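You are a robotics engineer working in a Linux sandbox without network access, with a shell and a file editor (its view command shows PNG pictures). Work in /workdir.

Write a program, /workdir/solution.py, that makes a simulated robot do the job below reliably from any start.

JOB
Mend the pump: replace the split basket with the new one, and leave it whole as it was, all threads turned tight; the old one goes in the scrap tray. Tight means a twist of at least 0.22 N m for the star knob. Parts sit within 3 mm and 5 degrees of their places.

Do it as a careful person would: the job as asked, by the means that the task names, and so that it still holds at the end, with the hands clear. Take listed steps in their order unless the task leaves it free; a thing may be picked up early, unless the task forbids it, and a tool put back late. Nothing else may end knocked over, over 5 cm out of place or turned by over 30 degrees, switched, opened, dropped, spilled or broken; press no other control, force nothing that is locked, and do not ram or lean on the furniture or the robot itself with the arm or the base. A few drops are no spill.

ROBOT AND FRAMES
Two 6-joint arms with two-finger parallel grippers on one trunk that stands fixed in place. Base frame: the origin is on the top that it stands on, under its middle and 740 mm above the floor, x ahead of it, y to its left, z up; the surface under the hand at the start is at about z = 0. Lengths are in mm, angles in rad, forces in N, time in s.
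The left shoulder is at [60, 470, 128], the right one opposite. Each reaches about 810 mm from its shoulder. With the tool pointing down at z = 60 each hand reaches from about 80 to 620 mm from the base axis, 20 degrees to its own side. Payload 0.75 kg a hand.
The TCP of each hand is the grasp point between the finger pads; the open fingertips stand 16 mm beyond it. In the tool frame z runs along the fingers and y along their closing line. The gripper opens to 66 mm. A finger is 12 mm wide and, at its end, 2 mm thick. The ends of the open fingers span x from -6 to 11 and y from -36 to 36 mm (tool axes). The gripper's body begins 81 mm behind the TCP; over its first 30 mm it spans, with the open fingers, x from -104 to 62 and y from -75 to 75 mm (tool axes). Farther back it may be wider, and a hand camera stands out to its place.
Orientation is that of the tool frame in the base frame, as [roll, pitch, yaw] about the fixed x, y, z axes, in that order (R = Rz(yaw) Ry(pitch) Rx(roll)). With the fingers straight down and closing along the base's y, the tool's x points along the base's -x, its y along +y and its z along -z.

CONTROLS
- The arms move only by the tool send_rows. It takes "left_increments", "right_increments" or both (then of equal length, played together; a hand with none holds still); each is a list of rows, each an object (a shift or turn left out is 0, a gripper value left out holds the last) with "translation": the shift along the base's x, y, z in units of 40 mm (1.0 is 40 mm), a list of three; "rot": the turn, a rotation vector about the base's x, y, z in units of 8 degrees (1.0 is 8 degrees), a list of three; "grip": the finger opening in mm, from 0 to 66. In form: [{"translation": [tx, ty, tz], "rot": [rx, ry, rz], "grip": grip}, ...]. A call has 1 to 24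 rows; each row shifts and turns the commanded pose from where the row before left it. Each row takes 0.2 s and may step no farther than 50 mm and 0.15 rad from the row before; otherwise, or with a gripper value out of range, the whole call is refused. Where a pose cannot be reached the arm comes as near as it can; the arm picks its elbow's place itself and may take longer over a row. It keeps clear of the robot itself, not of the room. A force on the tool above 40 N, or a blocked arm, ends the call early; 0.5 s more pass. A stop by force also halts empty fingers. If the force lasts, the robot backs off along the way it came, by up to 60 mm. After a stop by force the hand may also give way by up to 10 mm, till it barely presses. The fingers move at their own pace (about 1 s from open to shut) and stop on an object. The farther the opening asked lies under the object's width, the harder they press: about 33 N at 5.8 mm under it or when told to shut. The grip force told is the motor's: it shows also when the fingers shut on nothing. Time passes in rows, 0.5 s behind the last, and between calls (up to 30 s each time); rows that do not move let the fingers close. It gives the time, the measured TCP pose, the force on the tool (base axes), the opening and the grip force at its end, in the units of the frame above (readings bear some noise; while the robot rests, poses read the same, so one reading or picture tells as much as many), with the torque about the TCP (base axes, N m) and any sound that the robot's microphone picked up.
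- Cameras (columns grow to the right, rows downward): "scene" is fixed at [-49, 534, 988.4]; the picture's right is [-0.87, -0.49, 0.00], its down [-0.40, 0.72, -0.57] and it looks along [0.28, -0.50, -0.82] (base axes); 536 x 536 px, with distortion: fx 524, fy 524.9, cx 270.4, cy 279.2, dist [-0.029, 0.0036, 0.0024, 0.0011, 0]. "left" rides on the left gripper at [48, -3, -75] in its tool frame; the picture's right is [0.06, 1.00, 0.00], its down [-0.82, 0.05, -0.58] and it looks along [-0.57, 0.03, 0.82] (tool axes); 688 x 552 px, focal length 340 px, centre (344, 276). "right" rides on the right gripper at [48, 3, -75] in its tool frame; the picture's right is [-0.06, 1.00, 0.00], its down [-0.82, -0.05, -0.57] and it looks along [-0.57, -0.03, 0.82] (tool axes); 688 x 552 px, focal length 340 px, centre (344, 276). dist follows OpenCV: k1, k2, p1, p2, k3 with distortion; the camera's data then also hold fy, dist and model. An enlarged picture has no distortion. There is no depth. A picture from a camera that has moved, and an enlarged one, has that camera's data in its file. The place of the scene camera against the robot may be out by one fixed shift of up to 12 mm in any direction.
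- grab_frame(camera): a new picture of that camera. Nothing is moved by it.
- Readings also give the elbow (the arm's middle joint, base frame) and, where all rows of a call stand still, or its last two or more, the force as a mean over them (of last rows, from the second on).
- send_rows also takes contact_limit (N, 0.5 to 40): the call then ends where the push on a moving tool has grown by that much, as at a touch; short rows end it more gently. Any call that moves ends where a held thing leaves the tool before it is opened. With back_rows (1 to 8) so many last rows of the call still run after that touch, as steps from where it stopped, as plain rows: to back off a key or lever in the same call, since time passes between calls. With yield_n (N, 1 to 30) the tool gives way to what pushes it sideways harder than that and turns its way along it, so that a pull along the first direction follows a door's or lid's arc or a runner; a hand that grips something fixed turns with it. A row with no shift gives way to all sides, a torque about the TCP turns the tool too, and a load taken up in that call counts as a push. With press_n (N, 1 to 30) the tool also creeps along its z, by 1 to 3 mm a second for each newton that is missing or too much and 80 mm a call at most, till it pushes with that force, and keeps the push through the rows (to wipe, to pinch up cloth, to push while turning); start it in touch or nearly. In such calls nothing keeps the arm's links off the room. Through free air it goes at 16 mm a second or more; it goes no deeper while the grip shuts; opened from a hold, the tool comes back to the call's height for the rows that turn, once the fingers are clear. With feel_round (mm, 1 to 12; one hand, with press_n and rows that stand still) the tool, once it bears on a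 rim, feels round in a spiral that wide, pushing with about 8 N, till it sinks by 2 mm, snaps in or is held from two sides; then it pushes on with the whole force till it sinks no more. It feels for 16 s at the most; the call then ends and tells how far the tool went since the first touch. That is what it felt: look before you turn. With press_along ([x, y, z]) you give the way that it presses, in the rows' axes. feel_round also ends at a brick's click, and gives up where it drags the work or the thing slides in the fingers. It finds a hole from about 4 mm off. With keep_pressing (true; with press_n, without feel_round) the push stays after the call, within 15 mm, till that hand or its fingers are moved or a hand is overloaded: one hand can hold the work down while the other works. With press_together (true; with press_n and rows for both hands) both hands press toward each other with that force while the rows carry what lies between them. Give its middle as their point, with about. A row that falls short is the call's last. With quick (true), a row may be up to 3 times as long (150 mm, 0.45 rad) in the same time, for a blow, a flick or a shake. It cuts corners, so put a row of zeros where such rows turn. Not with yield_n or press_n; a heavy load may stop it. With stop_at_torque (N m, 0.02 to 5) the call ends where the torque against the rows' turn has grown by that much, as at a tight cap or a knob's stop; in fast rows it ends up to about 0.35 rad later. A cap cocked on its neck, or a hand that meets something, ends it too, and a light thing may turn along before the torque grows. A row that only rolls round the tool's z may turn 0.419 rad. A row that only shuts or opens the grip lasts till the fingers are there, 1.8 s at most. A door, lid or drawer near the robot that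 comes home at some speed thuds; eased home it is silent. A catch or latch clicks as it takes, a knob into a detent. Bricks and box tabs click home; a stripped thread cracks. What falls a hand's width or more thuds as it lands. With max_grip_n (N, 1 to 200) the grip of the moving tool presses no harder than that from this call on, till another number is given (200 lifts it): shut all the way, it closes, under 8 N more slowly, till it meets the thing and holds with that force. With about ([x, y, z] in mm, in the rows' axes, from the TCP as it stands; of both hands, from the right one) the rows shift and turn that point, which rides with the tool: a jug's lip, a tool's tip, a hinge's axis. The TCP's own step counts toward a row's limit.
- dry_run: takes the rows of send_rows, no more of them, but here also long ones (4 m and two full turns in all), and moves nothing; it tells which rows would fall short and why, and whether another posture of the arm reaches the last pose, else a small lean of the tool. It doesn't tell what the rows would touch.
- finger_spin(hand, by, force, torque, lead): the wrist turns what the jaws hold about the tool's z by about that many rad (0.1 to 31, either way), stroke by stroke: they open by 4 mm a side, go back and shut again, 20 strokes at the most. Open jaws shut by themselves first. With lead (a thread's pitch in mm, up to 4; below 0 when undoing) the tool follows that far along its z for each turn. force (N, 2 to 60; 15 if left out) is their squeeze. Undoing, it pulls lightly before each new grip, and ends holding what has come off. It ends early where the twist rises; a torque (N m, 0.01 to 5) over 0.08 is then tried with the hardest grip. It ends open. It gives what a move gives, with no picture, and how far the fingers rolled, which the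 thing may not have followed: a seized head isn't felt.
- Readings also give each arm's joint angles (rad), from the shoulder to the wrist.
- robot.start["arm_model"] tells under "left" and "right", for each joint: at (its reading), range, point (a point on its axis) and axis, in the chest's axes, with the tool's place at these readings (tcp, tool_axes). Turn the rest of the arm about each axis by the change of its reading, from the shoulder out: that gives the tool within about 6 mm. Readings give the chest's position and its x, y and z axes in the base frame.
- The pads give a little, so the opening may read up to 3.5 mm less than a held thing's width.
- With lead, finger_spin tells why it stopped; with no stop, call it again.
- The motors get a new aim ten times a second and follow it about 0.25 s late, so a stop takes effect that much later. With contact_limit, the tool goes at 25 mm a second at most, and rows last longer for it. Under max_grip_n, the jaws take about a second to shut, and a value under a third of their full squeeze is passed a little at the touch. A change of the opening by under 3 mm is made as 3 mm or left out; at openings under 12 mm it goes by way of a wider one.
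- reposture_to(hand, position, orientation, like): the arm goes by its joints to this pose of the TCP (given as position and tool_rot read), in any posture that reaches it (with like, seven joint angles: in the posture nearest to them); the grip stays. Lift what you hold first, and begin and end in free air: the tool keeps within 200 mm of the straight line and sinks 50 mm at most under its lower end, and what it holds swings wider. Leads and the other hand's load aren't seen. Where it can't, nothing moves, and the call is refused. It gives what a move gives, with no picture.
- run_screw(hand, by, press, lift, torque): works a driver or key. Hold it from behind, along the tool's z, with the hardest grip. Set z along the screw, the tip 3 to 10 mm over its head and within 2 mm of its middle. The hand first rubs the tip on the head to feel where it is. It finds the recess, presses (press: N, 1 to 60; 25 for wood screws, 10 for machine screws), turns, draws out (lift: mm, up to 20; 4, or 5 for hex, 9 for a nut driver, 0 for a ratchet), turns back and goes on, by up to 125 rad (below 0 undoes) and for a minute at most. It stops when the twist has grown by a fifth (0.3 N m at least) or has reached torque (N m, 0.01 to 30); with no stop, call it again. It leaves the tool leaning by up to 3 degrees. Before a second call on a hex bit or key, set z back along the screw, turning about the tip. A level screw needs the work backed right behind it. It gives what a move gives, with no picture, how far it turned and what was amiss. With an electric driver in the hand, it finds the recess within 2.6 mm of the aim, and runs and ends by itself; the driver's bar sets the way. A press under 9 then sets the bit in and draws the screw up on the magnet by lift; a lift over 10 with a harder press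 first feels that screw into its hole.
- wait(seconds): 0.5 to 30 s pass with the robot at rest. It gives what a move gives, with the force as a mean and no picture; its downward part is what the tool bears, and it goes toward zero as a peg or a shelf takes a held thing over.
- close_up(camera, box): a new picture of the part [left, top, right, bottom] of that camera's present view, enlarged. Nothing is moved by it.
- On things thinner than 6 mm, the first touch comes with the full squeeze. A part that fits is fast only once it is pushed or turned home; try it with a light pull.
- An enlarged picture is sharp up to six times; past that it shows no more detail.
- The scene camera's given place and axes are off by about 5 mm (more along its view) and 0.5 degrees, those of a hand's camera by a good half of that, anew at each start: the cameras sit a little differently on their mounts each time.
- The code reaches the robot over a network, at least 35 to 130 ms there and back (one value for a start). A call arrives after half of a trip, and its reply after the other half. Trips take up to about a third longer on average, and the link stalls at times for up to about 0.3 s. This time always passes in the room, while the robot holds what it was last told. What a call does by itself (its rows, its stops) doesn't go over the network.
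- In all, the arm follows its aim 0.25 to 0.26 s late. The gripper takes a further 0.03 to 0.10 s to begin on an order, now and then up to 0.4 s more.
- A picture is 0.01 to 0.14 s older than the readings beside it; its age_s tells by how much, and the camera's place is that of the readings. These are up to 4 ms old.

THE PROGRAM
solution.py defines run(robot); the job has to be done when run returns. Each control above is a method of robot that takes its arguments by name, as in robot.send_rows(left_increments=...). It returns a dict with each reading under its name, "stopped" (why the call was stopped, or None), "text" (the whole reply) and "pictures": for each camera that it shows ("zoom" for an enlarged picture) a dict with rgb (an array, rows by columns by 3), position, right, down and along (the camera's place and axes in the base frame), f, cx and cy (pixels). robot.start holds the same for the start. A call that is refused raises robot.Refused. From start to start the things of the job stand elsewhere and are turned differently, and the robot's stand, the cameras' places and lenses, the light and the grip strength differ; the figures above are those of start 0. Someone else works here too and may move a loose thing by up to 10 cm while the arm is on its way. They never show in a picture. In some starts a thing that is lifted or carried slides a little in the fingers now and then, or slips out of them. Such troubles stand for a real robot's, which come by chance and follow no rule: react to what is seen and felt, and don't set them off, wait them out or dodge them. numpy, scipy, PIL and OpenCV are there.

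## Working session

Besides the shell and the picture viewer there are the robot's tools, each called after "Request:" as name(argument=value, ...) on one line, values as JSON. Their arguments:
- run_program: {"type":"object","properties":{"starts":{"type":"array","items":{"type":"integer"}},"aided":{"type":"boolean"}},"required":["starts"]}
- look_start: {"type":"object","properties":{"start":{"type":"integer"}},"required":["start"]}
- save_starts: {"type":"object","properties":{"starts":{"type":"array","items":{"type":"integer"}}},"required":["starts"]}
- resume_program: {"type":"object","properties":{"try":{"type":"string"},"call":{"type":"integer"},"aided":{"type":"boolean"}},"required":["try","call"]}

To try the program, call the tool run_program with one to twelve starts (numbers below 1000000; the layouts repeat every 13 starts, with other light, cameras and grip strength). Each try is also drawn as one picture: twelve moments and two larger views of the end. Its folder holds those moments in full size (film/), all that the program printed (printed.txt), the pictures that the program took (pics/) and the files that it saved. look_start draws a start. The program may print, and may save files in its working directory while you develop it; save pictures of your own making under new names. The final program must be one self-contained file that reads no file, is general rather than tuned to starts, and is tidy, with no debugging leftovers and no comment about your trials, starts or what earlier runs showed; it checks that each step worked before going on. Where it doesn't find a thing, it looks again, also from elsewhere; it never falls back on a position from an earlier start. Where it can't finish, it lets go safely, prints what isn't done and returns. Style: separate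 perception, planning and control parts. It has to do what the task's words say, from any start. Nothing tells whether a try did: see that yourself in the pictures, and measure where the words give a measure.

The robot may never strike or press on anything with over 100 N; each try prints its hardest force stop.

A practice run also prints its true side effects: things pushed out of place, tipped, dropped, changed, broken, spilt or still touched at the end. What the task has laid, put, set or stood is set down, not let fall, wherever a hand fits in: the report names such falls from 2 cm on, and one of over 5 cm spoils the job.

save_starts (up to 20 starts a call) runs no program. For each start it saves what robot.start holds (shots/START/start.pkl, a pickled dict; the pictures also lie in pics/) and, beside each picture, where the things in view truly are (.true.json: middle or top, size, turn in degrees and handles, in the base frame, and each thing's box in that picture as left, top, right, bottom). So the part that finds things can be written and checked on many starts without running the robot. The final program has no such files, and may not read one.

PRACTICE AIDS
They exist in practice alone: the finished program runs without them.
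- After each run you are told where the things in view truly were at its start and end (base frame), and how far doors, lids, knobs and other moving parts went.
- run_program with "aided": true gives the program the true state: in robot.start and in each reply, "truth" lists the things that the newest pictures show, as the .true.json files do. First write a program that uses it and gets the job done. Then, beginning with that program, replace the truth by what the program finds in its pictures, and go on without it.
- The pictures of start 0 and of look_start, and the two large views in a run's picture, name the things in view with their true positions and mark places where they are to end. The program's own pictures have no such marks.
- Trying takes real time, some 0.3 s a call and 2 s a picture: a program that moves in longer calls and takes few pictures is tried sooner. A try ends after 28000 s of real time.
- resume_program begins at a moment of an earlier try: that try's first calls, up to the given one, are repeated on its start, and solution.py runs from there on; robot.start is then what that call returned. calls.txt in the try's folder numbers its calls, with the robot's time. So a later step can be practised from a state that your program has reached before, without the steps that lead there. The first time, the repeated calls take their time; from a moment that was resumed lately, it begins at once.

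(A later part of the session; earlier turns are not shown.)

```bash
cd /workdir && cat src/a_geom.py src/b_shape.py src/c_parts.py
```

```text
import math
from collections import namedtuple
from contextlib import suppress
from dataclasses import dataclass, field

import cv2
import numpy as np
from scipy.sparse.csgraph import dijkstra
from scipy.spatial.transform import Rotation

# =============================================================================
# Geometry.  Poses are 4 x 4 matrices; lengths are in mm, angles in rad.
# =============================================================================

DEG, TURN = math.pi / 180, 2 * math.pi
UP = np.array([0.0, 0.0, 1.0])


def rotation(vector):
    return Rotation.from_rotvec(vector).as_matrix()


def rotation_vector(matrix):
    return Rotation.from_matrix(matrix).as_rotvec()


def pose(position=(0, 0, 0), axes=None):
    result = np.eye(4)
    result[:3, 3] = position
    if axes is not None:
        result[:3, :3] = axes
    return result


def upright(x, y, z=0.0, yaw=0.0):
    return pose((x, y, z), rotation(UP * yaw))


def levelled(frame, z):
    """The upright frame at height z over or under frame."""
    return upright(frame[0, 3], frame[1, 3], z, yaw_of(frame))


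def inverse(frame):
    return pose(-frame[:3, :3].T @ frame[:3, 3], frame[:3, :3].T)


def transform(frame, points):
    return np.asarray(points, float) @ frame[:3, :3].T + frame[:3, 3]


def shifted(frame, shift):
    return pose(frame[:3, 3] + shift, frame[:3, :3])


def nudge(change, pivot):
    """The motion that turns by change[3:] about pivot and then shifts by change[:3]."""
    turn = rotation(change[3:])
    return pose(pivot + change[:3] - turn @ pivot, turn)


def difference(goal, frame):
    """Shift and rotation vector that take frame to goal."""
    return np.r_[goal[:3, 3] - frame[:3, 3], rotation_vector(goal[:3, :3] @ frame[:3, :3].T)]


def yaw_of(frame):
    return math.atan2(frame[1, 0], frame[0, 0])


def lean_of(frame):
    return math.acos(min(1.0, frame[2, 2]))


def bearing(vector):
    return math.atan2(vector[1], vector[0])


def wrap(angle, period=TURN):
    return (angle + period / 2) % period - period / 2


def length(vector):
    return float(np.linalg.norm(vector))


def spread(*deviations):
    """Covariance of a pose from its deviations: three in mm, three in degrees."""
    return np.diag((np.array(deviations, float) * [1, 1, 1, DEG, DEG, DEG]) ** 2)



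# =============================================================================
# Perception: shapes made of edges and solids
# =============================================================================

ANY, BRIGHT, RED, YELLOW, DARK = range(5)   # how a face differs from what lies past its edge

Cylinder = namedtuple("Cylinder", "x y radius bottom top bore cue")
Box = namedtuple("Box", "low high frame")


@dataclass
class Shape:
    """Edges to look for, and upright solids that hide things and are kept clear of.

    An edge point is a row: position (3), tangent (3), direction off its face (3), cue.
    """
    edges: np.ndarray = field(default_factory=lambda: np.zeros((0, 10)))
    cylinders: list = field(default_factory=list)
    boxes: list = field(default_factory=list)

    def __add__(self, other):
        return Shape(np.vstack([self.edges, other.edges]), self.cylinders + other.cylinders, self.boxes + other.boxes)

    def placed(self, frame):
        """The shape moved to an upright frame."""
        edges = self.edges.copy()
        edges[:, :9] = (edges[:, :9].reshape(-1, 3) @ frame[:3, :3].T).reshape(-1, 9)
        edges[:, :3] += frame[:3, 3]
        cylinders = []
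        for c in self.cylinders:
            x, y, z = transform(frame, (c.x, c.y, 0))
            cylinders.append(c._replace(x=x, y=y, bottom=c.bottom + z, top=c.top + z))
        return Shape(edges, cylinders, [b._replace(frame=frame @ b.frame) for b in self.boxes])

    def edges_from(self, eye):
        """All edge points, with the outlines of the cylinders that have a cue, as seen from eye."""
        rows = [self.edges]
        for c in self.cylinders:
            distance = math.hypot(eye[0] - c.x, eye[1] - c.y)
            if c.cue is None or distance < 2 * c.radius:
                continue
            for side in (-1, 1):
                angle = math.atan2(eye[1] - c.y, eye[0] - c.x) + side * math.acos(c.radius / distance)
                out = np.array([math.cos(angle), math.sin(angle), 0.0])
                foot = np.array([c.x, c.y, 0.0]) + c.radius * out
                rows.append(line(foot + UP * c.bottom, foot + UP * c.top, out, c.cue, 2.5).edges)
        return np.vstack(rows)

    def hides(self, eye, points, slack=0.8):
        """Which points lie behind the solids, seen from eye (all in the shape's frame)."""
        hidden = np.zeros(len(points), bool)

        def slab(start, ray, low, high):
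            ray = np.where(np.abs(ray) < 1e-9, 1e-9, ray)
            a, b = (low + slack - start) / ray, (high - slack - start) / ray
            return np.minimum(a, b), np.maximum(a, b)

        ray = eye - points
        for c in self.cylinders:
            offset = points[:, :2] - (c.x, c.y)
            a = (ray[:, :2] ** 2).sum(1) + 1e-9
            b = (offset * ray[:, :2]).sum(1)

            def within(radius):
                root = np.sqrt(np.maximum(b * b - a * ((offset ** 2).sum(1) - radius ** 2), 0))
                return (-b - root) / a, (-b + root) / a

            (low, high), (near, far) = slab(points[:, 2], ray[:, 2], c.bottom, c.top), within(c.radius - slack)
            enter, leave = np.maximum(np.maximum(low, near), 0), np.minimum(np.minimum(high, far), 1)
            blocked = enter < leave
            if c.bore:
                near, far = within(c.bore + slack)
                blocked &= (enter < near) | (far < leave)
            hidden |= blocked
        for low, high, frame in self.boxes:
            enter, leave = slab(transform(inverse(frame), points), ray @ frame[:3, :3], low, high)
            hidden |= np.maximum(enter.max(1), 0) < np.minimum(leave.min(1), 1)
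        return hidden

    def gap(self, points):
        """Distances from points to the nearest solid, below 0 inside one."""
        def distance(beyond):
            return np.linalg.norm(np.maximum(beyond, 0), axis=-1) + np.minimum(beyond.max(-1), 0)

        gaps = np.full(points.shape[:-1], 1e4)
        for c in self.cylinders:
            gaps = np.minimum(gaps, distance(np.stack([
                np.hypot(points[..., 0] - c.x, points[..., 1] - c.y) - c.radius,
                np.maximum(c.bottom - points[..., 2], points[..., 2] - c.top)], -1)))
        for low, high, frame in self.boxes:
            local = transform(inverse(frame), points)
            gaps = np.minimum(gaps, distance(np.maximum(low - local, local - high)))
        return gaps

    def skin(self, step=22.0):
        """Points on the surfaces of the solids."""
        def marks(low, high):
            return np.linspace(low, high, math.ceil((high - low) / step) + 1)

        points = []
        for c in self.cylinders:
            levels = [(c.radius, z) for z in marks(c.bottom, c.top)] + [(r, c.bottom) for r in marks(0, c.radius)[:-1]]
            points += [(c.x + r * math.cos(a), c.y + r * math.sin(a), z) for r, z in levels
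                       for a in np.linspace(0, TURN, max(1, math.ceil(TURN * r / step)), endpoint=False)]
        for low, high, frame in self.boxes:
            grid = np.stack(np.meshgrid(*map(marks, low, high)), -1).reshape(-1, 3)
            points += list(transform(frame, grid[((grid == low) | (grid == high)).any(1)]))
        return np.array(points)


def curve(points, tangents, outs, cue):
    rows = np.zeros((len(points), 10))
    rows[:, :3], rows[:, 3:6], rows[:, 6:9], rows[:, 9] = points, tangents, outs, cue
    return Shape(rows)


def line(start, end, out, cue, step=4.0):
    start, end = np.array(start, float), np.array(end, float)
    count = max(2, round(length(end - start) / step))
    share = (np.arange(count)[:, None] + 0.5) / count
    return curve(start + share * (end - start), (end - start) / length(end - start), out, cue)


def ring(radius, z, cue, count, centre=(0, 0), hole=False):
    """A level circle: the outer edge of a face, or with hole its inner edge."""
    angle = (np.arange(count) + 0.5) * TURN / count
    out = np.c_[np.cos(angle), np.sin(angle), np.zeros(count)]
    return curve(radius * out + (*centre, z), np.cross(UP, out), -out if hole else out, cue)


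def rectangle(half_x, half_y, z, cue, step=4.0, corner=0.0):
    shape = Shape()
    for s in (-1, 1):
        shape += line((s * half_x, corner - half_y, z), (s * half_x, half_y - corner, z), (s, 0, 0), cue, step)
        shape += line((corner - half_x, s * half_y, z), (half_x - corner, s * half_y, z), (0, s, 0), cue, step)
    return shape


def cylinder(radius, bottom, top, centre=(0, 0), cue=None, bore=0.0):
    return Shape(cylinders=[Cylinder(*centre, radius, bottom, top, bore, cue)])


def box(low, high):
    return Shape(boxes=[Box(np.array(low, float), np.array(high, float), np.eye(4))])


def joined(shapes):
    return sum(shapes, Shape())


# =============================================================================
# Perception: the parts.  Each frame lies in the middle of the part's underside;
# the pump's lies on the table under the strainer pot, x toward the motor.
# =============================================================================

STUD_Y, STUD_TOP, RIM_Z = 84.0, 233.6, 165.0
BASKET_Z, LID_Z, BAR_Z, KNOB_Z = 53.0, 158.0, 209.0, 223.0
TRAY_FLOOR, TRAY_RIM = 4.0, 35.0
PITCH = 1.25


def star(z):
    def outline(a):
        return (18.43 + 1.52 * np.cos(6 * a))[:, None] * np.c_[np.cos(a), np.sin(a), np.zeros(len(a))]
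    angle = (np.arange(60) + 0.5) * math.pi / 30
    tangent = outline(angle + 1e-3) - outline(angle - 1e-3)
    tangent /= np.linalg.norm(tangent, axis=1)[:, None]
    return curve(outline(angle) + UP * z, tangent, np.cross(tangent, UP), RED)


def stud(y):
    return (cylinder(6.5, 170, 208.7, (0, y), ANY) + ring(6.5, 208.7, ANY, 12, (0, y))
            + cylinder(4, 208.7, STUD_TOP - 1, (0, y), ANY) + ring(3.1, STUD_TOP, ANY, 10, (0, y)))


KNOB = star(26.9) + star(15.1) + cylinder(18, 14, 27.5) + cylinder(10.7, 0, 13, cue=RED)
BAR = (rectangle(100, 13, 14, ANY, 5) + box((-100, -13, 0), (100, 13, 14))
       + joined(ring(4.8, 14, ANY, 12, (s * STUD_Y, 0), hole=True) for s in (-1, 1)))
LID = (ring(65.9, 13.4, ANY, 72) + ring(47.9, 13.4, ANY, 48) + cylinder(66, 6, 13.4) + cylinder(52, 0, 6)
       + cylinder(42, 13, 29) + cylinder(17.6, 32, 51, cue=ANY) + ring(17.6, 51, ANY, 24))
BASKET = (ring(51, 100, BRIGHT, 60) + ring(39.7, 100, BRIGHT, 48, hole=True) + rectangle(19.7, 4.6, 126, ANY, 3, 2)
          + joined(line((s * 22, t * 4.1, 99.5), (s * 38, t * 4.1, 99.5), (0, t, 0), BRIGHT, 2.5)
                   for s in (-1, 1) for t in (-1, 1))
          + box((-20, -4.6, 97), (20, 4.6, 126)) + cylinder(51, 96, 99.5) + cylinder(41, 0, 96))
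TRAY = (rectangle(80, 80, TRAY_RIM, YELLOW, 7, 10) + rectangle(74.5, 74.5, 1, YELLOW, 7, 10)
        + box((-74.5, -74.5, 0), (74.5, 74.5, 25)) + box((-79, -79, 25), (79, 79, TRAY_RIM)))
PUMP = (ring(27, 174.4, BRIGHT, 36, (97.9, 0)) + ring(16.7, 174.4, BRIGHT, 24, (97.9, 0), hole=True)
        + stud(STUD_Y) + stud(-STUD_Y) + cylinder(27, 140, 174, (97.9, 0))
        + cylinder(67, 0, RIM_Z, bore=54) + box((-12, 66, 145), (12, 96, RIM_Z)) + box((-12, -96, 145), (12, -66, RIM_Z))
        + box((-90, -28, 60), (-60, 28, 135)) + box((60, -72, 0), (130, 72, 150)) + box((130, -62, 0), (236, 62, 160)))
OPEN_POT = ring(67, RIM_Z, ANY, 72)


@dataclass(frozen=True, eq=False)
class Kind:
    """What a loose part looks like and how it is held."""
    shape: Shape
    period: float          # the turn after which it looks the same; 0 for a round one
    handle: float = 0.0    # the height on it at which the pads take it
    depth: float = 0.0     # the tool's z there
    width: float = 0.0     # the opening that the fingers read on it
    flat: bool = False     # whether it can only be taken across its y
    most_tilt: int = 25    # how far the fingers may lean about their closing line, degrees


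STAR_KNOB = Kind(KNOB, TURN / 6, handle=21, depth=5, width=38.5)
CLAMP_BAR = Kind(BAR, math.pi, handle=8.5, depth=11, width=25.6, flat=True, most_tilt=20)
STRAINER_LID = Kind(LID, 0.0, handle=43.5, depth=8, width=35, most_tilt=20)
STRAINER_BASKET = Kind(BASKET, math.pi, handle=115, depth=5, width=9.5, flat=True, most_tilt=40)
SCRAP_TRAY = Kind(TRAY, TURN / 4)


@dataclass(eq=False)
class Part:
    name: str
    kind: Kind
    seat: np.ndarray = None     # where it belongs, in the pump's frame
    mount: np.ndarray = None    # where it is in the pump's frame, while it is on the pump
    frame: np.ndarray = None    # where it stands, while it is neither on the pump nor held
    berth: np.ndarray = None    # the place on the table that is kept for it
```

```bash
cd /workdir && cat src/d_view.py src/e_hand.py src/e_scan.py
```

```text
# =============================================================================
# Perception: fitting a shape to a picture
# =============================================================================


class View:
    """A picture, with the pose that its camera is believed to have."""

    def __init__(self, picture, frame=None):
        self.rgb = picture["rgb"]
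        self.height, self.width = self.rgb.shape[:2]
        self.focal = np.array([picture["f"], picture.get("fy", picture["f"])])
        self.centre = np.array([picture["cx"], picture["cy"]]) - 0.5
        self.dist = picture.get("dist")
        if frame is None:
            axes = np.column_stack([picture[name] for name in ("right", "down", "along")])
            frame = pose(picture["position"], Rotation.from_matrix(axes).as_matrix())
        self.frame = frame
        self.blocked = np.zeros((self.height, self.width), np.uint8)
        smooth = cv2.GaussianBlur(self.rgb.astype(np.float32), (0, 0), 0.7)
        red, green, blue = cv2.split(smooth + 12)
        self.layers = cv2.merge([np.sqrt((red + green + blue) / 3) / 4,
                                 (red - green) / (red + green) * 1.6,
                                 (green - blue) / (green + blue) * 1.6])

    @property
    def eye(self):
        return self.frame[:3, 3]

    def project(self, points):
        """Pixels and depths of points."""
        local = (np.asarray(points, float) - self.eye) @ self.frame[:3, :3]
        depth = local[..., 2]
        plane = local[..., :2] / np.maximum(depth, 1.0)[..., None]
        if self.dist is not None:
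            k1, k2, p1, p2, k3 = self.dist
            x, y = np.clip(plane[..., 0], -1.5, 1.5), np.clip(plane[..., 1], -1.5, 1.5)
            r2 = x * x + y * y
            gain = 1 + r2 * (k1 + r2 * (k2 + r2 * k3))
            plane = np.stack([x * gain + 2 * p1 * x * y + p2 * (r2 + 2 * x * x),
                              y * gain + p1 * (r2 + 2 * y * y) + 2 * p2 * x * y], -1)
        return plane * self.focal + self.centre, depth

    def shows(self, points, margin=4):
        """Which points fall in the picture, clear of its blocked parts."""
        pixel, depth = self.project(points)
        inside = ((depth > 15) & (pixel.min(-1) >= margin)
                  & (pixel[..., 0] < self.width - margin) & (pixel[..., 1] < self.height - margin))
        pixel = np.where(inside[..., None], pixel, 0).astype(int)
        return inside & (self.blocked[pixel[..., 1], pixel[..., 0]] == 0)

    def block(self, points, margin=0.0):
        """Block the convex outline of points, widened by margin mm."""
        pixels, depth = self.project(points)
        if depth.min() > 15:
            outline = cv2.convexHull(np.round(np.clip(pixels, -5000, 5000)).astype(np.int32))
            cv2.fillConvexPoly(self.blocked, outline, 1)
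            cv2.polylines(self.blocked, [outline], True, 1, 1 + min(250, round(2 * margin * self.focal[0] / depth.min())))

    def sample(self, image, pixels):
        grid = np.ascontiguousarray(pixels, np.float32)
        return cv2.remap(image, grid, None, cv2.INTER_LINEAR, borderMode=cv2.BORDER_REPLICATE)


def in_sight(shape, edges, eye):
    """Which edge points the shape itself lets be seen; yellow ones count on its outline only."""
    seen = ~shape.hides(eye, edges[:, :3])
    yellow = edges[:, 9] == YELLOW
    if yellow.any():
        beside = edges[yellow, :3] + 3 * edges[yellow, 6:9]
        seen[yellow] &= ~shape.hides(2 * beside - eye, beside)
    return seen


def hidden_by(others, eye, points):
    """Which points lie behind any of the (shape, frame) pairs."""
    hidden = np.zeros(len(points), bool)
    for shape, frame in others:
        back = inverse(frame)
        hidden |= shape.hides(transform(back, eye), transform(back, points), -1.0)
    return hidden


def visible_edges(view, shape, frame, others=()):
    """The shape's edge points that the view should show; others are (shape, frame) in the way."""
    eye = transform(inverse(frame), view.eye)
    edges = shape.edges_from(eye)
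    points = transform(frame, edges[:, :3])
    keep = view.shows(points) & in_sight(shape, edges, eye) & ~hidden_by(others, view.eye, points)
    edges = edges[keep]
    pixels, _ = view.project(points[keep])
    ahead, _ = view.project(transform(frame, edges[:, :3] + 0.5 * edges[:, 3:6]))
    scale = 0.5 * view.focal[0] / np.maximum(view.project(points[keep])[1], 1)
    return edges[np.linalg.norm(ahead - pixels, axis=1) > 0.2 * scale]


def edge_pixels(view, edges, frame):
    """Pixels of edge points, and the unit normals there that point off their faces."""
    pixels, _ = view.project(transform(frame, edges[:, :3]))
    tangent = view.project(transform(frame, edges[:, :3] + 0.5 * edges[:, 3:6]))[0] - pixels
    out = view.project(transform(frame, edges[:, :3] + 0.5 * edges[:, 6:9]))[0] - pixels
    normal = np.c_[tangent[:, 1], -tangent[:, 0]] / np.maximum(np.linalg.norm(tangent, axis=1), 1e-9)[:, None]
    return pixels, normal * np.where((normal * out).sum(1) < 0, -1, 1)[:, None]


def contrast(slope, cues):
    """How strongly the slopes of the three layers (last axis) speak for the cues."""
    light, red, yellow = slope[..., 0], slope[..., 1], slope[..., 2]
    by_cue = [np.sqrt(light ** 2 + red ** 2 + yellow ** 2), -light, -red, -yellow, light]
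    return np.choose(np.asarray(cues, int), by_cue)


def find_edges(view, pixels, normals, cues, reach):
    """Search along each normal; gives the offset of the likeliest edge and its weight."""
    count = int(reach) + 3
    steps = np.arange(-count, count + 1)
    grid = pixels[:, None] + steps[None, :, None] * normals[:, None]
    sideways = np.c_[-normals[:, 1], normals[:, 0]][:, None]
    profile = np.mean([view.sample(view.layers, grid + s * sideways) for s in (-2, -1, 0, 1, 2)], axis=0)
    slope = contrast((profile[:, 2:] - profile[:, :-2]) / 2, cues[:, None])
    left, middle, right = slope[:, :-2], slope[:, 1:-1], slope[:, 2:]
    offset = steps[2:-2] + np.clip(0.5 * (left - right) / np.minimum(left - 2 * middle + right, -1e-9), -0.5, 0.5)
    strength = np.where((middle > np.maximum(left, 0)) & (middle >= right), middle, 0)
    weight = np.clip((strength - 0.012) / 0.03, 0, 1)
    best = np.argmax(weight * np.sqrt(strength) * np.exp(-2 * (offset / reach) ** 2), axis=1)
    index = np.arange(len(pixels))
    return offset[index, best], weight[index, best]


@dataclass
class Fit:
    frame: np.ndarray        # the fitted pose
    information: np.ndarray  # what the picture alone tells about a nudge about the pivot
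    support: float           # share of the expected edge points that were found in place
    count: int               # number of expected edge points

    def is_good(self, support=0.6, count=24):
        return self.support >= support and self.count >= count


def fit_shape(view, shape, frame, doubt, pivot=None, others=(), reach=12.0, start=None):
    """Move shape from frame until its edges match the picture's.

    doubt is the covariance of frame as a nudge about pivot; start is a better first guess.
    """
    pivot = frame[:3, 3] if pivot is None else pivot
    prior = np.linalg.inv(doubt)
    change = np.zeros(6)
    if start is not None:
        motion = start @ inverse(frame)
        change = np.r_[transform(motion, pivot) - pivot, rotation_vector(motion[:3, :3])]
    probes = np.diag([0.05, 0.05, 0.05, 3e-4, 3e-4, 3e-4])
    information, support, count = np.zeros((6, 6)), 0.0, 0
    for search in [r for r in (32, 24, 16, 12, 8, 6, 4) if r <= reach] + [3, 2.5, 2.5]:
        now = nudge(change, pivot) @ frame
        edges = visible_edges(view, shape, now, others)
        if len(edges) < 8:
            return Fit(frame, np.zeros((6, 6)), 0.0, len(edges))
        pixels, normals = edge_pixels(view, edges, now)
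        offset, weight = find_edges(view, pixels, normals, edges[:, 9], search)
        jacobian = np.column_stack([
            ((view.project(transform(nudge(change + probe, pivot) @ frame, edges[:, :3]))[0] - pixels)
             * normals).sum(1) / probe.sum() for probe in probes])
        step = np.zeros(6)
        for tolerance in (search, search / 2, search / 3, search / 3):
            trust = weight / (1 + ((offset - jacobian @ step) / tolerance) ** 2) ** 2 / (0.7 + search / 3) ** 2
            information = jacobian.T @ (trust[:, None] * jacobian)
            step = np.linalg.solve(information + prior, jacobian.T @ (trust * offset) - prior @ change)
        change += step
        support = float(np.mean((weight > 0.2) & (np.abs(offset - jacobian @ step) < 1.2)))
        count = len(edges)
    return Fit(nudge(change, pivot) @ frame, information, support, count)


def best_shifts(view, shape, frame, radius, others=(), keep=3):
    """Poses near frame at which the outline, slid up to radius pixels over the picture, matches best, with scores."""
    edges = visible_edges(view, shape, frame, others)
    if len(edges) < 8:
        return []
    edges = edges[::1 + len(edges) // 250]
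    pixels, normals = edge_pixels(view, edges, frame)
    layers = cv2.GaussianBlur(view.layers, (0, 0), 2.5)
    steps = np.arange(-(radius // 3), radius // 3 + 1) * 3.0
    shifts = np.stack(np.meshgrid(steps, steps), -1).reshape(-1, 2)
    grid = pixels[:, None] + shifts[None]
    slope = view.sample(layers, grid + 3 * normals[:, None]) - view.sample(layers, grid - 3 * normals[:, None])
    free = view.sample(view.blocked, grid) == 0
    score = (np.clip(contrast(slope, edges[:, 9:]), -0.1, 0.3) * free).mean(0).reshape(len(steps), -1).astype(np.float32)
    peaks = np.flatnonzero(score >= cv2.dilate(score, np.ones((5, 5))))
    depth = view.project(transform(frame, edges[:, :3]).mean(0))[1]
    return [(score.flat[i], shifted(frame, view.frame[:3, :2] @ shifts[i] * depth / view.focal[0]))
            for i in peaks[np.argsort(-score.flat[peaks])[:keep]]]


def best_of(fits):
    """The fit that explains most, where one that shows little of the shape counts for less."""
    most = max(fit.count for fit in fits)
    return max(fits, key=lambda fit: fit.support * min(fit.count, 0.8 * most))


def search_shape(view, shape, frame, doubt, pivot=None, others=(), radius=45):
    """Like fit_shape, for a frame that may be out by up to radius pixels and turned in the picture."""
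    middle = transform(frame, shape.edges[:, :3].mean(0))
    ray = (middle - view.eye) / length(middle - view.eye)
    turns = min(2, int(math.sqrt(ray @ doubt[3:, 3:] @ ray) / (2 * DEG))) if radius > 24 else 0
    guesses = [guess for turn in range(-turns, turns + 1) for guess in
               best_shifts(view, shape, nudge(np.r_[0, 0, 0, ray * turn * 4.5 * DEG], middle) @ frame, radius, others)]
    starts = [None] + [start for _, start in sorted(guesses, key=lambda guess: -guess[0])[:3 + turns]]
    return best_of([fit_shape(view, shape, frame, doubt, pivot, others, 12, start) for start in starts])

def finger_shape(opening):
    """The outline of the two fingers as the hand camera sees it, in the tool frame."""
    shape = Shape()
    for s in (-1, 1):
        near, far, root, back, heel = finger_corners(opening, s)[:5]
        shape += line(near, far, (0, -s, 0), DARK, 1.0) + line(far, root, (0, -s, 0), DARK, 2.0)
        shape += line(back, heel, (1, 0, 1), DARK, 1.5)
    return shape


def finger_corners(opening, side):
    corners = np.array([[8.05, 0.05, 16.1], [-1.4, -0.15, 15.5], [-19.7, 5.0, -35.0],
                        [8.05, 2.05, 16.1], [15.6, 17.0, -20.0], [20.5, 26.7, -43.3],
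                        [-29.0, 7.5, -60.0], [19.5, 12.0, -32.0], [19.5, 70.0, -32.0], [-29.0, 70.0, -60.0]])
    return (corners + (0, opening / 2, 0)) * (1, side, 1)


def mask_fingers(view, tool, opening):
    """Block the parts of a hand camera's view that its own fingers cover."""
    for side in (-1, 1):
        pixels = view.project(transform(tool, finger_corners(opening, side)))[0]
        for corners in ([3, 0, 1, 6, 9, 5], [7, 8, 9, 6]):
            cv2.fillPoly(view.blocked, [np.round(pixels[corners]).astype(np.int32)], 1)
    view.blocked = cv2.dilate(view.blocked, np.ones((9, 9), np.uint8))


# =============================================================================
# Perception: searching a wide area, and the free parts of the table
# =============================================================================


def level_grid(centre, half, step, z):
    """Points on a level square; rows run along y, columns along x."""
    marks = np.arange(-round(half / step), round(half / step) + 1) * step
    x, y = np.meshgrid(centre[0] + marks, centre[1] + marks)
    return np.stack([x, y, np.full_like(x, z)], -1)


def level_slopes(view, grid, step):
    """The slopes of the picture's layers along x and y over a grid; 0 where it is not in view."""
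    pixels, depth = view.project(grid)
    seen = view.shows(grid)
    stride = step * view.focal[0] / np.median(depth[seen]) if seen.any() else 1.0
    layers = view.sample(cv2.GaussianBlur(view.layers, (0, 0), max(0.3, 0.4 * stride)), pixels)
    layers = cv2.GaussianBlur(layers, (0, 0), 0.8)
    return [np.gradient(layers, axis=axis) * seen[..., None] for axis in (1, 0)]


def scan(view, shape, period, centre, half, keep=5):
    """The likeliest upright frames of shape, on the level of centre and up to half mm from it."""
    radius = np.linalg.norm(shape.edges[:, :2], axis=1).max()
    step = max(radius / 60, 1.2 * length(centre - view.eye) / view.focal[0], 1.2)
    border, size = round(radius / step) + 2, 2 * round(half / step) + 1
    slopes, answers = {}, {}

    def answer(z, cue, sector):
        if z not in slopes:
            slopes[z] = level_slopes(view, level_grid(centre, (size // 2 + border) * step, step, centre[2] + z), step)
        if (z, cue, sector) not in answers:
            (along_x, along_y), c, s = slopes[z], math.cos(sector * TURN / 16), math.sin(sector * TURN / 16)
            across, along = contrast(c * along_x + s * along_y, cue), contrast(c * along_y - s * along_x, cue)
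            answers[z, cue, sector] = np.clip(across - 0.7 * np.abs(along), -0.03, 0.03 if cue == ANY else 0.08)
        return answers[z, cue, sector]

    yaws = np.linspace(0, period, max(1, math.ceil(period * radius / step / 3)), endpoint=False)
    scores = np.zeros((len(yaws), size, size), np.float32)
    for score, yaw in zip(scores, yaws):
        edges = shape.edges[in_sight(shape, shape.edges, transform(inverse(upright(*centre, yaw)), view.eye))]
        edges = Shape(edges[::1 + len(edges) // 130]).placed(upright(0, 0, 0, yaw)).edges
        for edge in edges:
            column, row = border + np.round(edge[:2] / step).astype(int)
            sector = round(bearing(edge[6:8]) / TURN * 16) % 16
            score += answer(round(edge[2]), int(edge[9]), sector)[row:row + size, column:column + size] / len(edges)
    frames, places = [], level_grid(centre, half, step, centre[2])
    for _ in range(keep):
        turn, row, column = np.unravel_index(np.argmax(scores), scores.shape)
        frames.append(upright(*places[row, column], yaws[turn]))
        alike = np.abs(wrap(yaws - yaws[turn], period or TURN)) * radius < 50
        scores[alike, max(0, row - 5):row + 6, max(0, column - 5):column + 6] = -1
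    return frames


class Table:
    """A map of the table top that has been seen to be bare."""

    CENTRE, HALF, STEP = (200.0, 0.0), 640, 4.0

    def __init__(self):
        self.grid = level_grid(self.CENTRE, self.HALF, self.STEP, 0.0)
        self.bare = np.zeros(self.grid.shape[:2], bool)
        self.depth = np.zeros(self.bare.shape)

    def observe(self, view, things):
        """Add the even surface that shows round the things, a shape, and whatever joins it smoothly."""
        hidden = things.hides(view.eye, self.grid.reshape(-1, 3), -8.0).reshape(self.bare.shape)
        seen = view.shows(self.grid) & ~hidden
        rgb = cv2.medianBlur(view.sample(view.rgb, view.project(self.grid)[0]), 5)
        red, green, blue = cv2.split(np.log(cv2.GaussianBlur(rgb.astype(np.float32), (0, 0), 1.0) + 15))
        colour = np.stack([(red + green + blue) / 3, 4 * (red - green), 4 * (green - blue)], -1)
        near = seen & (np.abs(things.gap(self.grid) - 40) < 20)
        if near.sum() < 100:
            return
        unlike = np.linalg.norm(colour - np.median(colour[near], axis=0), axis=-1)
        rough = np.linalg.norm(np.gradient(colour, axis=(0, 1)), axis=(0, -1))
        even = cv2.morphologyEx((seen & (unlike < 0.45) & (rough < 0.055)).astype(np.uint8), cv2.MORPH_OPEN, np.ones((5, 5)))
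        labels = cv2.connectedComponents(even, connectivity=4)[1]
        shares = np.bincount(labels[near & (unlike < 0.25)], minlength=labels.max() + 1)
        bare = ((shares[labels] >= 30) & (even > 0)).astype(np.uint8)
        self.bare |= cv2.morphologyEx(bare, cv2.MORPH_CLOSE, np.ones((5, 5))) > 0
        self.bare[[0, -1]] = self.bare[:, [0, -1]] = False
        self.depth = cv2.distanceTransform(self.bare.astype(np.uint8), cv2.DIST_L2, 5) * self.STEP

    def room(self, points):
        """How far points lie inside the bare parts."""
        index = np.clip(np.round((points[..., :2] - self.grid[0, 0, :2]) / self.STEP).astype(int), 0, len(self.depth) - 1)
        return self.depth[index[..., 1], index[..., 0]]
```

```bash
cd /workdir && cat src/f_error.py src/f_world.py src/g_kin.py src/h_plan.py
```

```text
# =============================================================================
# Perception: where a hand truly is
# =============================================================================


class HandError:
    """Learns how far the true tool pose lies from the one the motors read.

    A Gaussian process over the joint angles: joint offsets, sag under the arm's own
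    weight and under a load, a shift of the whole frame, and a small local remainder.
    """

    def __init__(self, chain):
        self.chain = chain
        self.postures, self.bases = [], np.zeros((0, 30))
        self.errors, self.weights, self.gram = np.zeros(0), np.zeros(0), np.zeros((0, 0))

    def basis(self, q, load):
        tool, jacobian, weight = self.chain.tool(q), self.chain.jacobian(q), self.chain.burden(q)
        frame = np.eye(6)
        frame[:3, 3:] = np.cross(np.eye(3), tool[:3, 3] - self.chain.shoulder).T
        own = np.kron(np.eye(2), tool[:3, :3])
        return np.hstack([jacobian * 1.6 * DEG,
                          jacobian * weight * [0, 1 / 700, 1 / 400, 1 / 100, 1 / 100, 0] * 0.6 * DEG,
                          jacobian * -jacobian[2] * load / 2000 * 0.5 * DEG,
                          frame * [5, 5, 2, 0.2 * DEG, 0.2 * DEG, 0.5 * DEG],
                          own * [0.7, 0.7, 0.7, 0.3 * DEG, 0.3 * DEG, 0.3 * DEG]])

    def local(self, q, postures):
        distance = (((q - np.reshape(postures, (-1, 6))) / [0.3, 0.3, 0.4, 0.5, 0.4, 1.0]) ** 2).sum(1)
        return np.kron(np.exp(-0.5 * distance), spread(0.8, 0.8, 0.8, 0.2, 0.2, 0.2))

    def covariances(self, q, load):
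        """Of the error at q with itself and with the errors that have been seen."""
        basis = self.basis(q, load)
        return basis @ basis.T + self.local(q, q), basis @ self.bases.T + self.local(q, self.postures)

    def at(self, q, load):
        """The error at q, as a nudge about the TCP."""
        return self.covariances(q, load)[1] @ self.weights

    def doubt(self, q, load):
        own, shared = self.covariances(q, load)
        return own - shared @ np.linalg.solve(self.gram, shared.T)

    def learn(self, q, load, error, noise):
        own, shared = self.covariances(q, load)
        self.gram = np.block([[self.gram, shared.T], [shared, own + noise]])
        self.postures.append(q)
        self.bases = np.vstack([self.bases, self.basis(q, load)])
        self.errors = np.r_[self.errors, error]
        self.weights = np.linalg.solve(self.gram, self.errors)


# =============================================================================
# Perception: what is where
# =============================================================================

ROBOT = (cylinder(55, 0, 80) + joined(cylinder(32, z, z + 80, (-0.3 * (z - 20), 0)) for z in range(80, 720, 80))
         + joined(cylinder(102, 0, 20, (60, y)) + cylinder(68, 0, 170, (60, y)) + box((-140, y - 45, 0), (0, y + 45, 75))
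                  for y in (-470, 470)))


class World:
    """The pump, the loose parts and the table, in the base frame."""

    def __init__(self):
        self.pump = None
        self.table = Table()
        self.knobs = [Part("star knob", STAR_KNOB, upright(0, y, KNOB_Z)) for y in (STUD_Y, -STUD_Y)]
        self.bar = Part("clamp bar", CLAMP_BAR, upright(0, 0, BAR_Z, TURN / 4))
        self.lid = Part("strainer lid", STRAINER_LID, upright(0, 0, LID_Z))
        self.old = Part("split basket", STRAINER_BASKET, upright(0, 0, BASKET_Z))
        self.new = Part("new basket", STRAINER_BASKET, self.old.seat)
        self.tray = Part("scrap tray", SCRAP_TRAY)
        self.parts = self.knobs + [self.bar, self.lid, self.old, self.new, self.tray]
        for part in self.knobs + [self.bar, self.lid, self.old]:
            part.mount = part.seat

    def frame_of(self, part):
        return part.frame if part.mount is None else self.pump @ part.mount

    def pump_shape(self, but=None):
        """The pump with the parts that show on it, in its own frame."""
        shut = self.lid.mount is not None
        shown = [part for part in self.parts if part.mount is not None and part is not but
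                 and not (shut and part.kind is STRAINER_BASKET)]
        return joined([PUMP] + [OPEN_POT] * (not shut) + [part.kind.shape.placed(part.mount) for part in shown])

    def loose(self, but=()):
        """The things that stand on the table."""
        return joined(part.kind.shape.placed(part.frame) for part in self.parts if part.frame is not None and part not in but)

    def things(self, *but):
        """Everything that stands about, but for the given parts."""
        pump = [] if self.pump is None else [self.pump_shape(but[0] if but else None).placed(self.pump)]
        return joined(pump + [self.loose(but)])

    def taken(self, part):
        """What leaves no room for a part on the table: the other things and the places kept for them."""
        kept = [other.kind.shape.placed(other.berth) for other in self.parts if other.berth is not None and other is not part]
        return joined([self.things(part), ROBOT] + kept)

# =============================================================================
# Planning: what an arm can reach
# =============================================================================

DOWN = np.diag([-1.0, 1.0, -1.0])
OPEN = 66.0


def turn_y(angle):
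    c, s = math.cos(angle), math.sin(angle)
    return np.array([[c, 0, s], [0, 1, 0], [-s, 0, c]])


def turn_z(angle):
    c, s = math.cos(angle), math.sin(angle)
    return np.array([[c, -s, 0], [s, c, 0], [0, 0, 1]])


def pointing(heading, tilt):
    """Tool axes with the fingers leaning from straight down toward heading, closing across it."""
    return turn_z(heading) @ turn_y(-tilt) @ DOWN


class Chain:
    """One arm's links.  Angles: waist, shoulder, elbow bend, forearm roll, wrist bend, wrist roll."""

    def __init__(self, start, side):
        model = start["arm_model"][side]
        points = np.array(model["point"]) + start["chest position"]
        tcp = np.array(model["tcp"]) + start["chest position"]
        self.shoulder = points[1]
        self.upper, self.fore, self.hand = (length(points[3] - points[1]), length(points[5] - points[3]),
                                            length(tcp - points[5]))
        used = [0, 1, 3, 4, 5, 6]
        zero = self.angles(pose(tcp, Rotation.from_matrix(np.array(model["tool_axes"]).T).as_matrix()))
        zero = (zero - np.array(model["at"])[used]) * [0, 1, 1, 0, 1, 0]
        self.low, self.high = np.array(model["range"])[used].T + zero

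    def wrist_offset(self, tool):
        return tool[:3, 3] - self.hand * tool[:3, 2] - self.shoulder

    def angles(self, tool):
        offset = self.wrist_offset(tool)
        span = min(length(offset), self.upper + self.fore - 1e-3)
        bend = math.acos(max(-1.0, (span ** 2 - self.upper ** 2 - self.fore ** 2) / (2 * self.upper * self.fore)))
        shoulder = (math.atan2(math.hypot(offset[0], offset[1]), offset[2])
                    - math.atan2(self.fore * math.sin(bend), self.upper + self.fore * math.cos(bend)))
        rest = (turn_z(bearing(offset)) @ turn_y(shoulder + bend)).T @ tool[:3, :3]
        return np.array([bearing(offset), shoulder, bend, math.atan2(rest[1, 2], rest[0, 2]),
                         math.acos(np.clip(rest[2, 2], -1, 1)), math.atan2(rest[2, 1], -rest[2, 0])])

    def links(self, q):
        """Joint axes, points on them, and the tool's pose."""
        waist = turn_z(q[0])
        fore = waist @ turn_y(q[1] + q[2])
        rolled = fore @ turn_z(q[3])
        axes = rolled @ turn_y(q[4]) @ turn_z(q[5])
        elbow = self.shoulder + self.upper * (waist @ turn_y(q[1]))[:, 2]
        wrist = elbow + self.fore * fore[:, 2]
        return (np.array([UP, waist[:, 1], waist[:, 1], fore[:, 2], rolled[:, 1], axes[:, 2]]),
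                np.array([self.shoulder, self.shoulder, elbow, wrist, wrist, wrist]),
                pose(wrist + self.hand * axes[:, 2], axes))

    def tool(self, q):
        return self.links(q)[2]

    def jacobian(self, q):
        axes, points, tool = self.links(q)
        return np.vstack([np.cross(axes, tool[:3, 3] - points).T, axes.T])

    def allowed(self, q):
        """The nearest angles that are safely inside the joints' ranges."""
        return np.clip(q, np.maximum(self.low + 0.015, [-4, -4, 0.12, -4, -4, -4]), self.high - 0.015)

    def burden(self, q):
        """A measure of the torque that the arm's own weight puts on each joint."""
        axes, points, tool = self.links(q)
        masses = (points[1:4] + [points[2], points[3], tool[:3, 3]]) / 2
        levers = [(masses[first:] - point).sum(0) for first, point in zip((3, 0, 1, 2, 2, 3), points)]
        return (np.cross(levers, -UP) * axes).sum(1)

    def ease(self, tool):
        """How well a pose is within reach: 1 is comfortable, below 0 is out of reach."""
        q = self.angles(tool)
        span = length(self.wrist_offset(tool))
        return min(1.0, (self.upper + self.fore - 4 - span) / 30, (span - 220) / 60, (q[4] - 0.35) / 0.3,
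                   (min((q - self.low).min(), (self.high - q).min()) - 0.08) / 0.15)



# =============================================================================
# Planning: holds, places and routes.  A hold is a part's pose in the tool's frame.
# =============================================================================

APPROACH = 35.0     # the straight way into a grasp, along the fingers
MARGIN = 25.0       # what a route keeps clear of things by
LEAST_EASE = 0.3
ANYWHERE, SEAT, TRAY_PLACE = "table", "seat", "tray"


def hand_points(opening):
    """Points on the fingers, the gripper's body and the wrist, in the tool's frame."""
    shape = box((-30, -75, -125), (30, 75, -81)) + box((-104, -35, -135), (70, 35, -81)) + cylinder(42, -230, -125)
    shape += box((35, -25, -81), (70, 25, -62))
    for low_x, high_x, thick, low_z, high_z in ((-6, 11, 4, 4, 16), (-15, 16, 17, -20, 4), (-29, 21, 36, -81, -20)):
        shape += box((low_x, opening / 2, low_z), (high_x, opening / 2 + thick, high_z))
        shape += box((low_x, -opening / 2 - thick, low_z), (high_x, -opening / 2, high_z))
    return shape.skin(26)


def opening_for(kind):
    return kind.width + 17


def pad_of(kind):
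    """The point of the tool that takes a part's handle; a knob's is on the wrist's axis."""
    return np.array([0.0 if kind is STAR_KNOB else 2.5, 0.0, kind.depth])


def hold_for(kind, heading, tilt):
    axes = pointing(heading, tilt)
    return inverse(pose(UP * kind.handle - axes @ pad_of(kind), axes))


def backed(tool, distance=APPROACH):
    return shifted(tool, -distance * tool[:3, 2])


def tilt_of(hold):
    return math.acos(min(1.0, -hold[2, 2]))


def lift_for(part, on_pump):
    """How far a part goes straight up from its place before it is free."""
    if not on_pump:
        return 60.0 if part.kind is STRAINER_BASKET else 40.0
    return (RIM_Z + 28 if part.kind is STRAINER_BASKET else STUD_TOP + 13) - part.seat[2, 3]


@dataclass
class Carry:
    """A way to take a part: with which arm, how held, and whether it first goes to a spot on the table."""
    cost: float
    side: str
    hold: np.ndarray
    relay: np.ndarray = None


class Planner:
    def __init__(self, world, chains):
        self.world, self.chains = world, chains
        self.hands = {kind: hand_points(opening_for(kind)) for kind in (STAR_KNOB, CLAMP_BAR, STRAINER_LID, STRAINER_BASKET)}

    # --- single poses ---

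    def rest_pose(self, side, swing=0.0, radius=240.0):
        """Up and out of the way, swung by so much toward the middle."""
        shoulder = self.chains[side].shoulder
        heading = -math.copysign(swing, shoulder[1])
        return pose(shoulder * (1, 1, 0) + turn_z(heading) @ (radius, 0, 345), pointing(heading, 5 * DEG))

    def look_pose(self, side, point, distance, turn=0.0):
        """A pose from which the hand's camera sees point clear of the fingers, or None."""
        chain = self.chains[side]
        heading = bearing(point - chain.shoulder)
        sight = np.array([48, 0, -75]) + distance * np.array([-math.sin(15 * DEG), 0, math.cos(15 * DEG)])
        obstacles, hand = self.world.things() + ROBOT, hand_points(OPEN)
        for tilt in range(0, 56, 5):
            axes = pointing(heading, tilt * DEG) @ turn_z(turn)
            tool = pose(point - axes @ sight, axes)
            if chain.ease(tool) > 0.6 and obstacles.gap(transform(tool, hand)).min() > MARGIN:
                return tool
        return None

    def raised(self, side, tool, rise):
        """The tool pose so much higher, leaning outward as far as its reach demands, or None."""
        chain = self.chains[side]
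        axis = np.cross(tool[:3, 3] - chain.shoulder, UP)
        for lean in range(0, 31, 5):
            higher = nudge(np.r_[UP * rise, axis / length(axis) * lean * DEG], tool[:3, 3]) @ tool
            if chain.ease(higher) > LEAST_EASE:
                return higher
        return None

    # --- holds and places ---

    def strain(self, side, part, frame, hold, on_pump, obstacles):
        """How awkward it is to have a part so held at frame; None where it can't be done."""
        chain, tool = self.chains[side], frame @ inverse(hold)
        ease = min(chain.ease(t) for t in (tool, shifted(tool, UP * lift_for(part, on_pump)), backed(tool)))
        if ease < LEAST_EASE:
            return None
        points = transform(tool, self.hands[part.kind])
        gap = min(obstacles.gap(points).min(), points[points[:, 2] > 0, 2].min() + MARGIN)
        if gap < 10:
            return None
        q = chain.angles(tool)
        return 14 * (1 - ease) + 3 * abs(q[5]) + 6 * abs(q[3]) + max(0.0, MARGIN - gap)

    def obstacles_for(self, part, on_pump):
        """What the hand has to keep clear of at a part; the holds themselves allow for the pump under it."""
        return ROBOT + (self.world.loose([part]) if on_pump else self.world.things(part))

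    def holds(self, side, part, frame, on_pump):
        """The holds in which an arm can take a part at frame, as (cost, hold), best first."""
        kind, obstacles = part.kind, self.obstacles_for(part, on_pump)
        outward = bearing(frame[:3, 3] - self.chains[side].shoulder) - yaw_of(frame)
        turns = (0,) if kind is STAR_KNOB and on_pump else (0, -30, 30, -60, 60, -90, 90)
        found = []
        for heading in (0.0, math.pi) if kind.flat else [outward + turn * DEG for turn in turns]:
            for tilt in range(0, kind.most_tilt + 1, 5 if kind is STRAINER_BASKET else 2):
                hold = hold_for(kind, heading, tilt * DEG)
                strain = self.strain(side, part, frame, hold, on_pump, obstacles)
                if strain is not None:
                    found.append((strain + tilt * (2 if kind is STAR_KNOB else 0.7), hold))
        return sorted(found, key=lambda option: option[0])

    def facing(self, side, position, hold, turns):
        """Frames at position in which the hand points outward, but for the turns (degrees)."""
        outward = bearing(position - self.chains[side].shoulder) - bearing(-hold[0, :3])
        return [upright(*position, outward + turn * DEG) for turn in turns]

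    def spots(self, side, part):
        """Bare places on the table for a part, as (cost, position), best first."""
        world, radius = self.world, np.abs(part.kind.shape.edges[:, :2]).max()
        reach = 0.5 * radius if part.kind is CLAMP_BAR else radius
        places = world.table.grid[::5, ::5].reshape(-1, 3)
        room = np.minimum(world.table.room(places), world.taken(part).gap(places + UP * 10) - 15) - reach
        out = np.linalg.norm((places - self.chains[side].shoulder)[:, :2], axis=1)
        cost = (np.abs(out - 360) / 12 + np.maximum(0, 70 - room) / 2.5 + np.linalg.norm(places - world.pump[:3, 3], axis=1) / 60
                + np.maximum(0, 120 - places[:, 0]) / 15)
        order = [i for i in np.argsort(cost) if room[i] > 14 and 190 < out[i] < 640]
        return [(cost[i], places[i]) for i in order]

    def with_room(self, part, frames):
        """Those of the frames at which a part stands on bare table, clear of everything else."""
        skin = part.kind.shape.skin() * (1, 1, 0)
        points = np.array([transform(frame, skin) for frame in frames])
        free = (self.world.table.room(points).min(1) > 12) & (self.world.taken(part).gap(points + UP * 10).min(1) > 28)
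        return [frame for frame, is_free in zip(frames, free) if is_free]

    def places(self, side, part, hold, goal):
        """Where a held part can go, as (cost, frame), best first."""
        world, kind = self.world, part.kind
        obstacles = self.obstacles_for(part, goal == SEAT)
        if goal == SEAT:
            seat = world.pump @ part.seat
            if kind is STAR_KNOB:
                groups = [[(0.0, frame) for frame in self.facing(side, seat[:3, 3], hold, (0,))]]
            else:
                turns = (0, 180) if kind.flat else range(0, 360, 30)
                groups = [[(0.0 if turn == 0 else 4.0 if kind.flat else 25.0, seat @ upright(0, 0, 0, turn * DEG)) for turn in turns]]
        elif goal == TRAY_PLACE:
            groups = [[(abs(x) + abs(y), frame) for x in (0, -12, 12) for y in (0, -12, 12) for frame in
                       self.facing(side, transform(world.tray.frame, (x, y, TRAY_FLOOR)), hold, range(-90, 91, 30))]]
        else:
            if world.old.mount is not None:
                obstacles += BASKET.placed(world.tray.frame)
            groups = ([(cost, frame) for frame in self.with_room(part, self.facing(side, spot, hold, range(-90, 91, 30)))]
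                      for cost, spot in self.spots(side, part)[:150])
        found = []
        for group in groups:
            strains = [(cost, frame, self.strain(side, part, frame, hold, goal == SEAT, obstacles)) for cost, frame in group]
            found += [(cost + strain, frame) for cost, frame, strain in strains if strain is not None]
            if len(found) > 25:
                break
        return sorted(found, key=lambda option: option[0])

    def direct(self, part, frame, on_pump, goal, sides):
        """The best way to bring a part from frame to goal in one hold, or None."""
        best = None
        for side in sides:
            for cost, hold in self.holds(side, part, frame, on_pump)[:2 if goal == ANYWHERE else None]:
                if best is not None and cost >= best.cost:
                    break
                places = self.places(side, part, hold, goal)
                if places:
                    total = cost + places[0][0] * (0.3 if goal == ANYWHERE else 1.0)
                    if best is None or total < best.cost:
                        best = Carry(total, side, hold)
        return best

    def carry(self, part, goal):
        """The best way to bring a part to goal, by way of a spot on the table where need be, or None."""
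        frame, on_pump = self.world.frame_of(part), part.mount is not None
        best = self.direct(part, frame, on_pump, goal, self.chains)
        if goal == ANYWHERE or (best is not None and best.cost < 55):
            return best
        for second in self.chains:
            onward = self.direct(part, self.world.pump @ part.seat if goal == SEAT else self.world.tray.frame, goal == SEAT, goal, [second])
            if onward is None:
                continue
            for first in self.chains:
                relay = self.relay(part, frame, on_pump, first, second, goal)
                if relay is not None and (best is None or relay.cost < best.cost):
                    best = relay
        return best

    def relay(self, part, frame, on_pump, first, second, goal):
        """A spot to which one arm can bring a part and from which the second can take it to goal, or None."""
        holds, obstacles = self.holds(first, part, frame, on_pump)[:8], self.obstacles_for(part, False)
        shoulders = [self.chains[side].shoulder for side in (first, second)]
        spots = sorted(self.spots(first, part), key=lambda s: s[0] / 4 + max(length(s[1] - p) for p in shoulders) / 10)
        for _, spot in spots[:40 if holds else 0]:
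            for place in self.with_room(part, [upright(*spot, turn * DEG) for turn in range(0, 360, 30)]):
                strains = [(cost, hold, self.strain(first, part, place, hold, False, obstacles)) for cost, hold in holds]
                ways = [(cost + strain, hold) for cost, hold, strain in strains if strain is not None]
                onward = self.direct(part, place, False, goal, [second]) if ways else None
                if onward is not None:
                    cost, hold = min(ways, key=lambda way: way[0])
                    return Carry(30 + max(cost, onward.cost), first, hold, place)
        return None

    def keep_berths(self, parts):
        """Keep a place on the table for each part, the first ones first; tells whether all got one."""
        for part in parts:
            part.berth = None
        for part in parts:
            way = self.carry(part, ANYWHERE)
            if way is None:
                return False
            part.berth = self.places(way.side, part, way.hold, ANYWHERE)[0][1]
        return True

    # --- routes ---

    def route(self, side, start, goal, points, obstacles):
        """Tool poses between which the arm can go by its joints from start to goal, or None.

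        points are those of the hand and its load, in the tool's frame.
        """
        chain = self.chains[side]

        def gap(q):
            _, joints, tool = chain.links(q)
            cloud = transform(tool, points)
            forearm = np.linspace(joints[2], joints[3], 7)
            return min(obstacles.gap(cloud).min(), obstacles.gap(forearm).min() - 40, cloud[:, 2].min() + 8), tool[:3, 3]

        nodes = [start, goal]
        for end in (start, goal):
            nodes += [self.raised(side, end, rise) for rise in (40, 90, 150, 220, 300) if end[2, 3] + rise < 520]
            for rise in (0, 70):
                nodes += [self.raised(side, shifted(end, turn_z(turn * DEG) @ (100, 0, 0)), rise) for turn in range(0, 360, 45)]
        nodes = [node for node in nodes if node is not None]
        postures = np.array([chain.angles(node) for node in nodes])
        ends = [gap(q) for q in postures[:2]]

        def is_clear(q):
            room, place = gap(q)
            return room >= min([MARGIN] + [at_end - 1.5 + 0.3 * length(place - end) for at_end, end in ends])

        costs = np.linalg.norm((postures[:, None] - postures) * [400, 450, 350, 100, 150, 30], axis=-1) + 60
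        costs[:, [i for i, q in enumerate(postures) if not is_clear(q)]] = np.inf
        checked = set()
        while True:
            before = dijkstra(costs, indices=0, return_predecessors=True)[1]
            if before[1] < 0:
                return None
            order = [1]
            while order[0] != 0:
                order.insert(0, before[order[0]])
            for a, b in [leg for leg in zip(order, order[1:]) if leg not in checked]:
                if not all(map(is_clear, np.linspace(postures[a], postures[b], 3 + int(costs[a, b] / 22))[1:-1])):
                    costs[a, b] = np.inf
                    break
                checked.add((a, b))
            else:
                return [nodes[i] for i in order[1:]]
```

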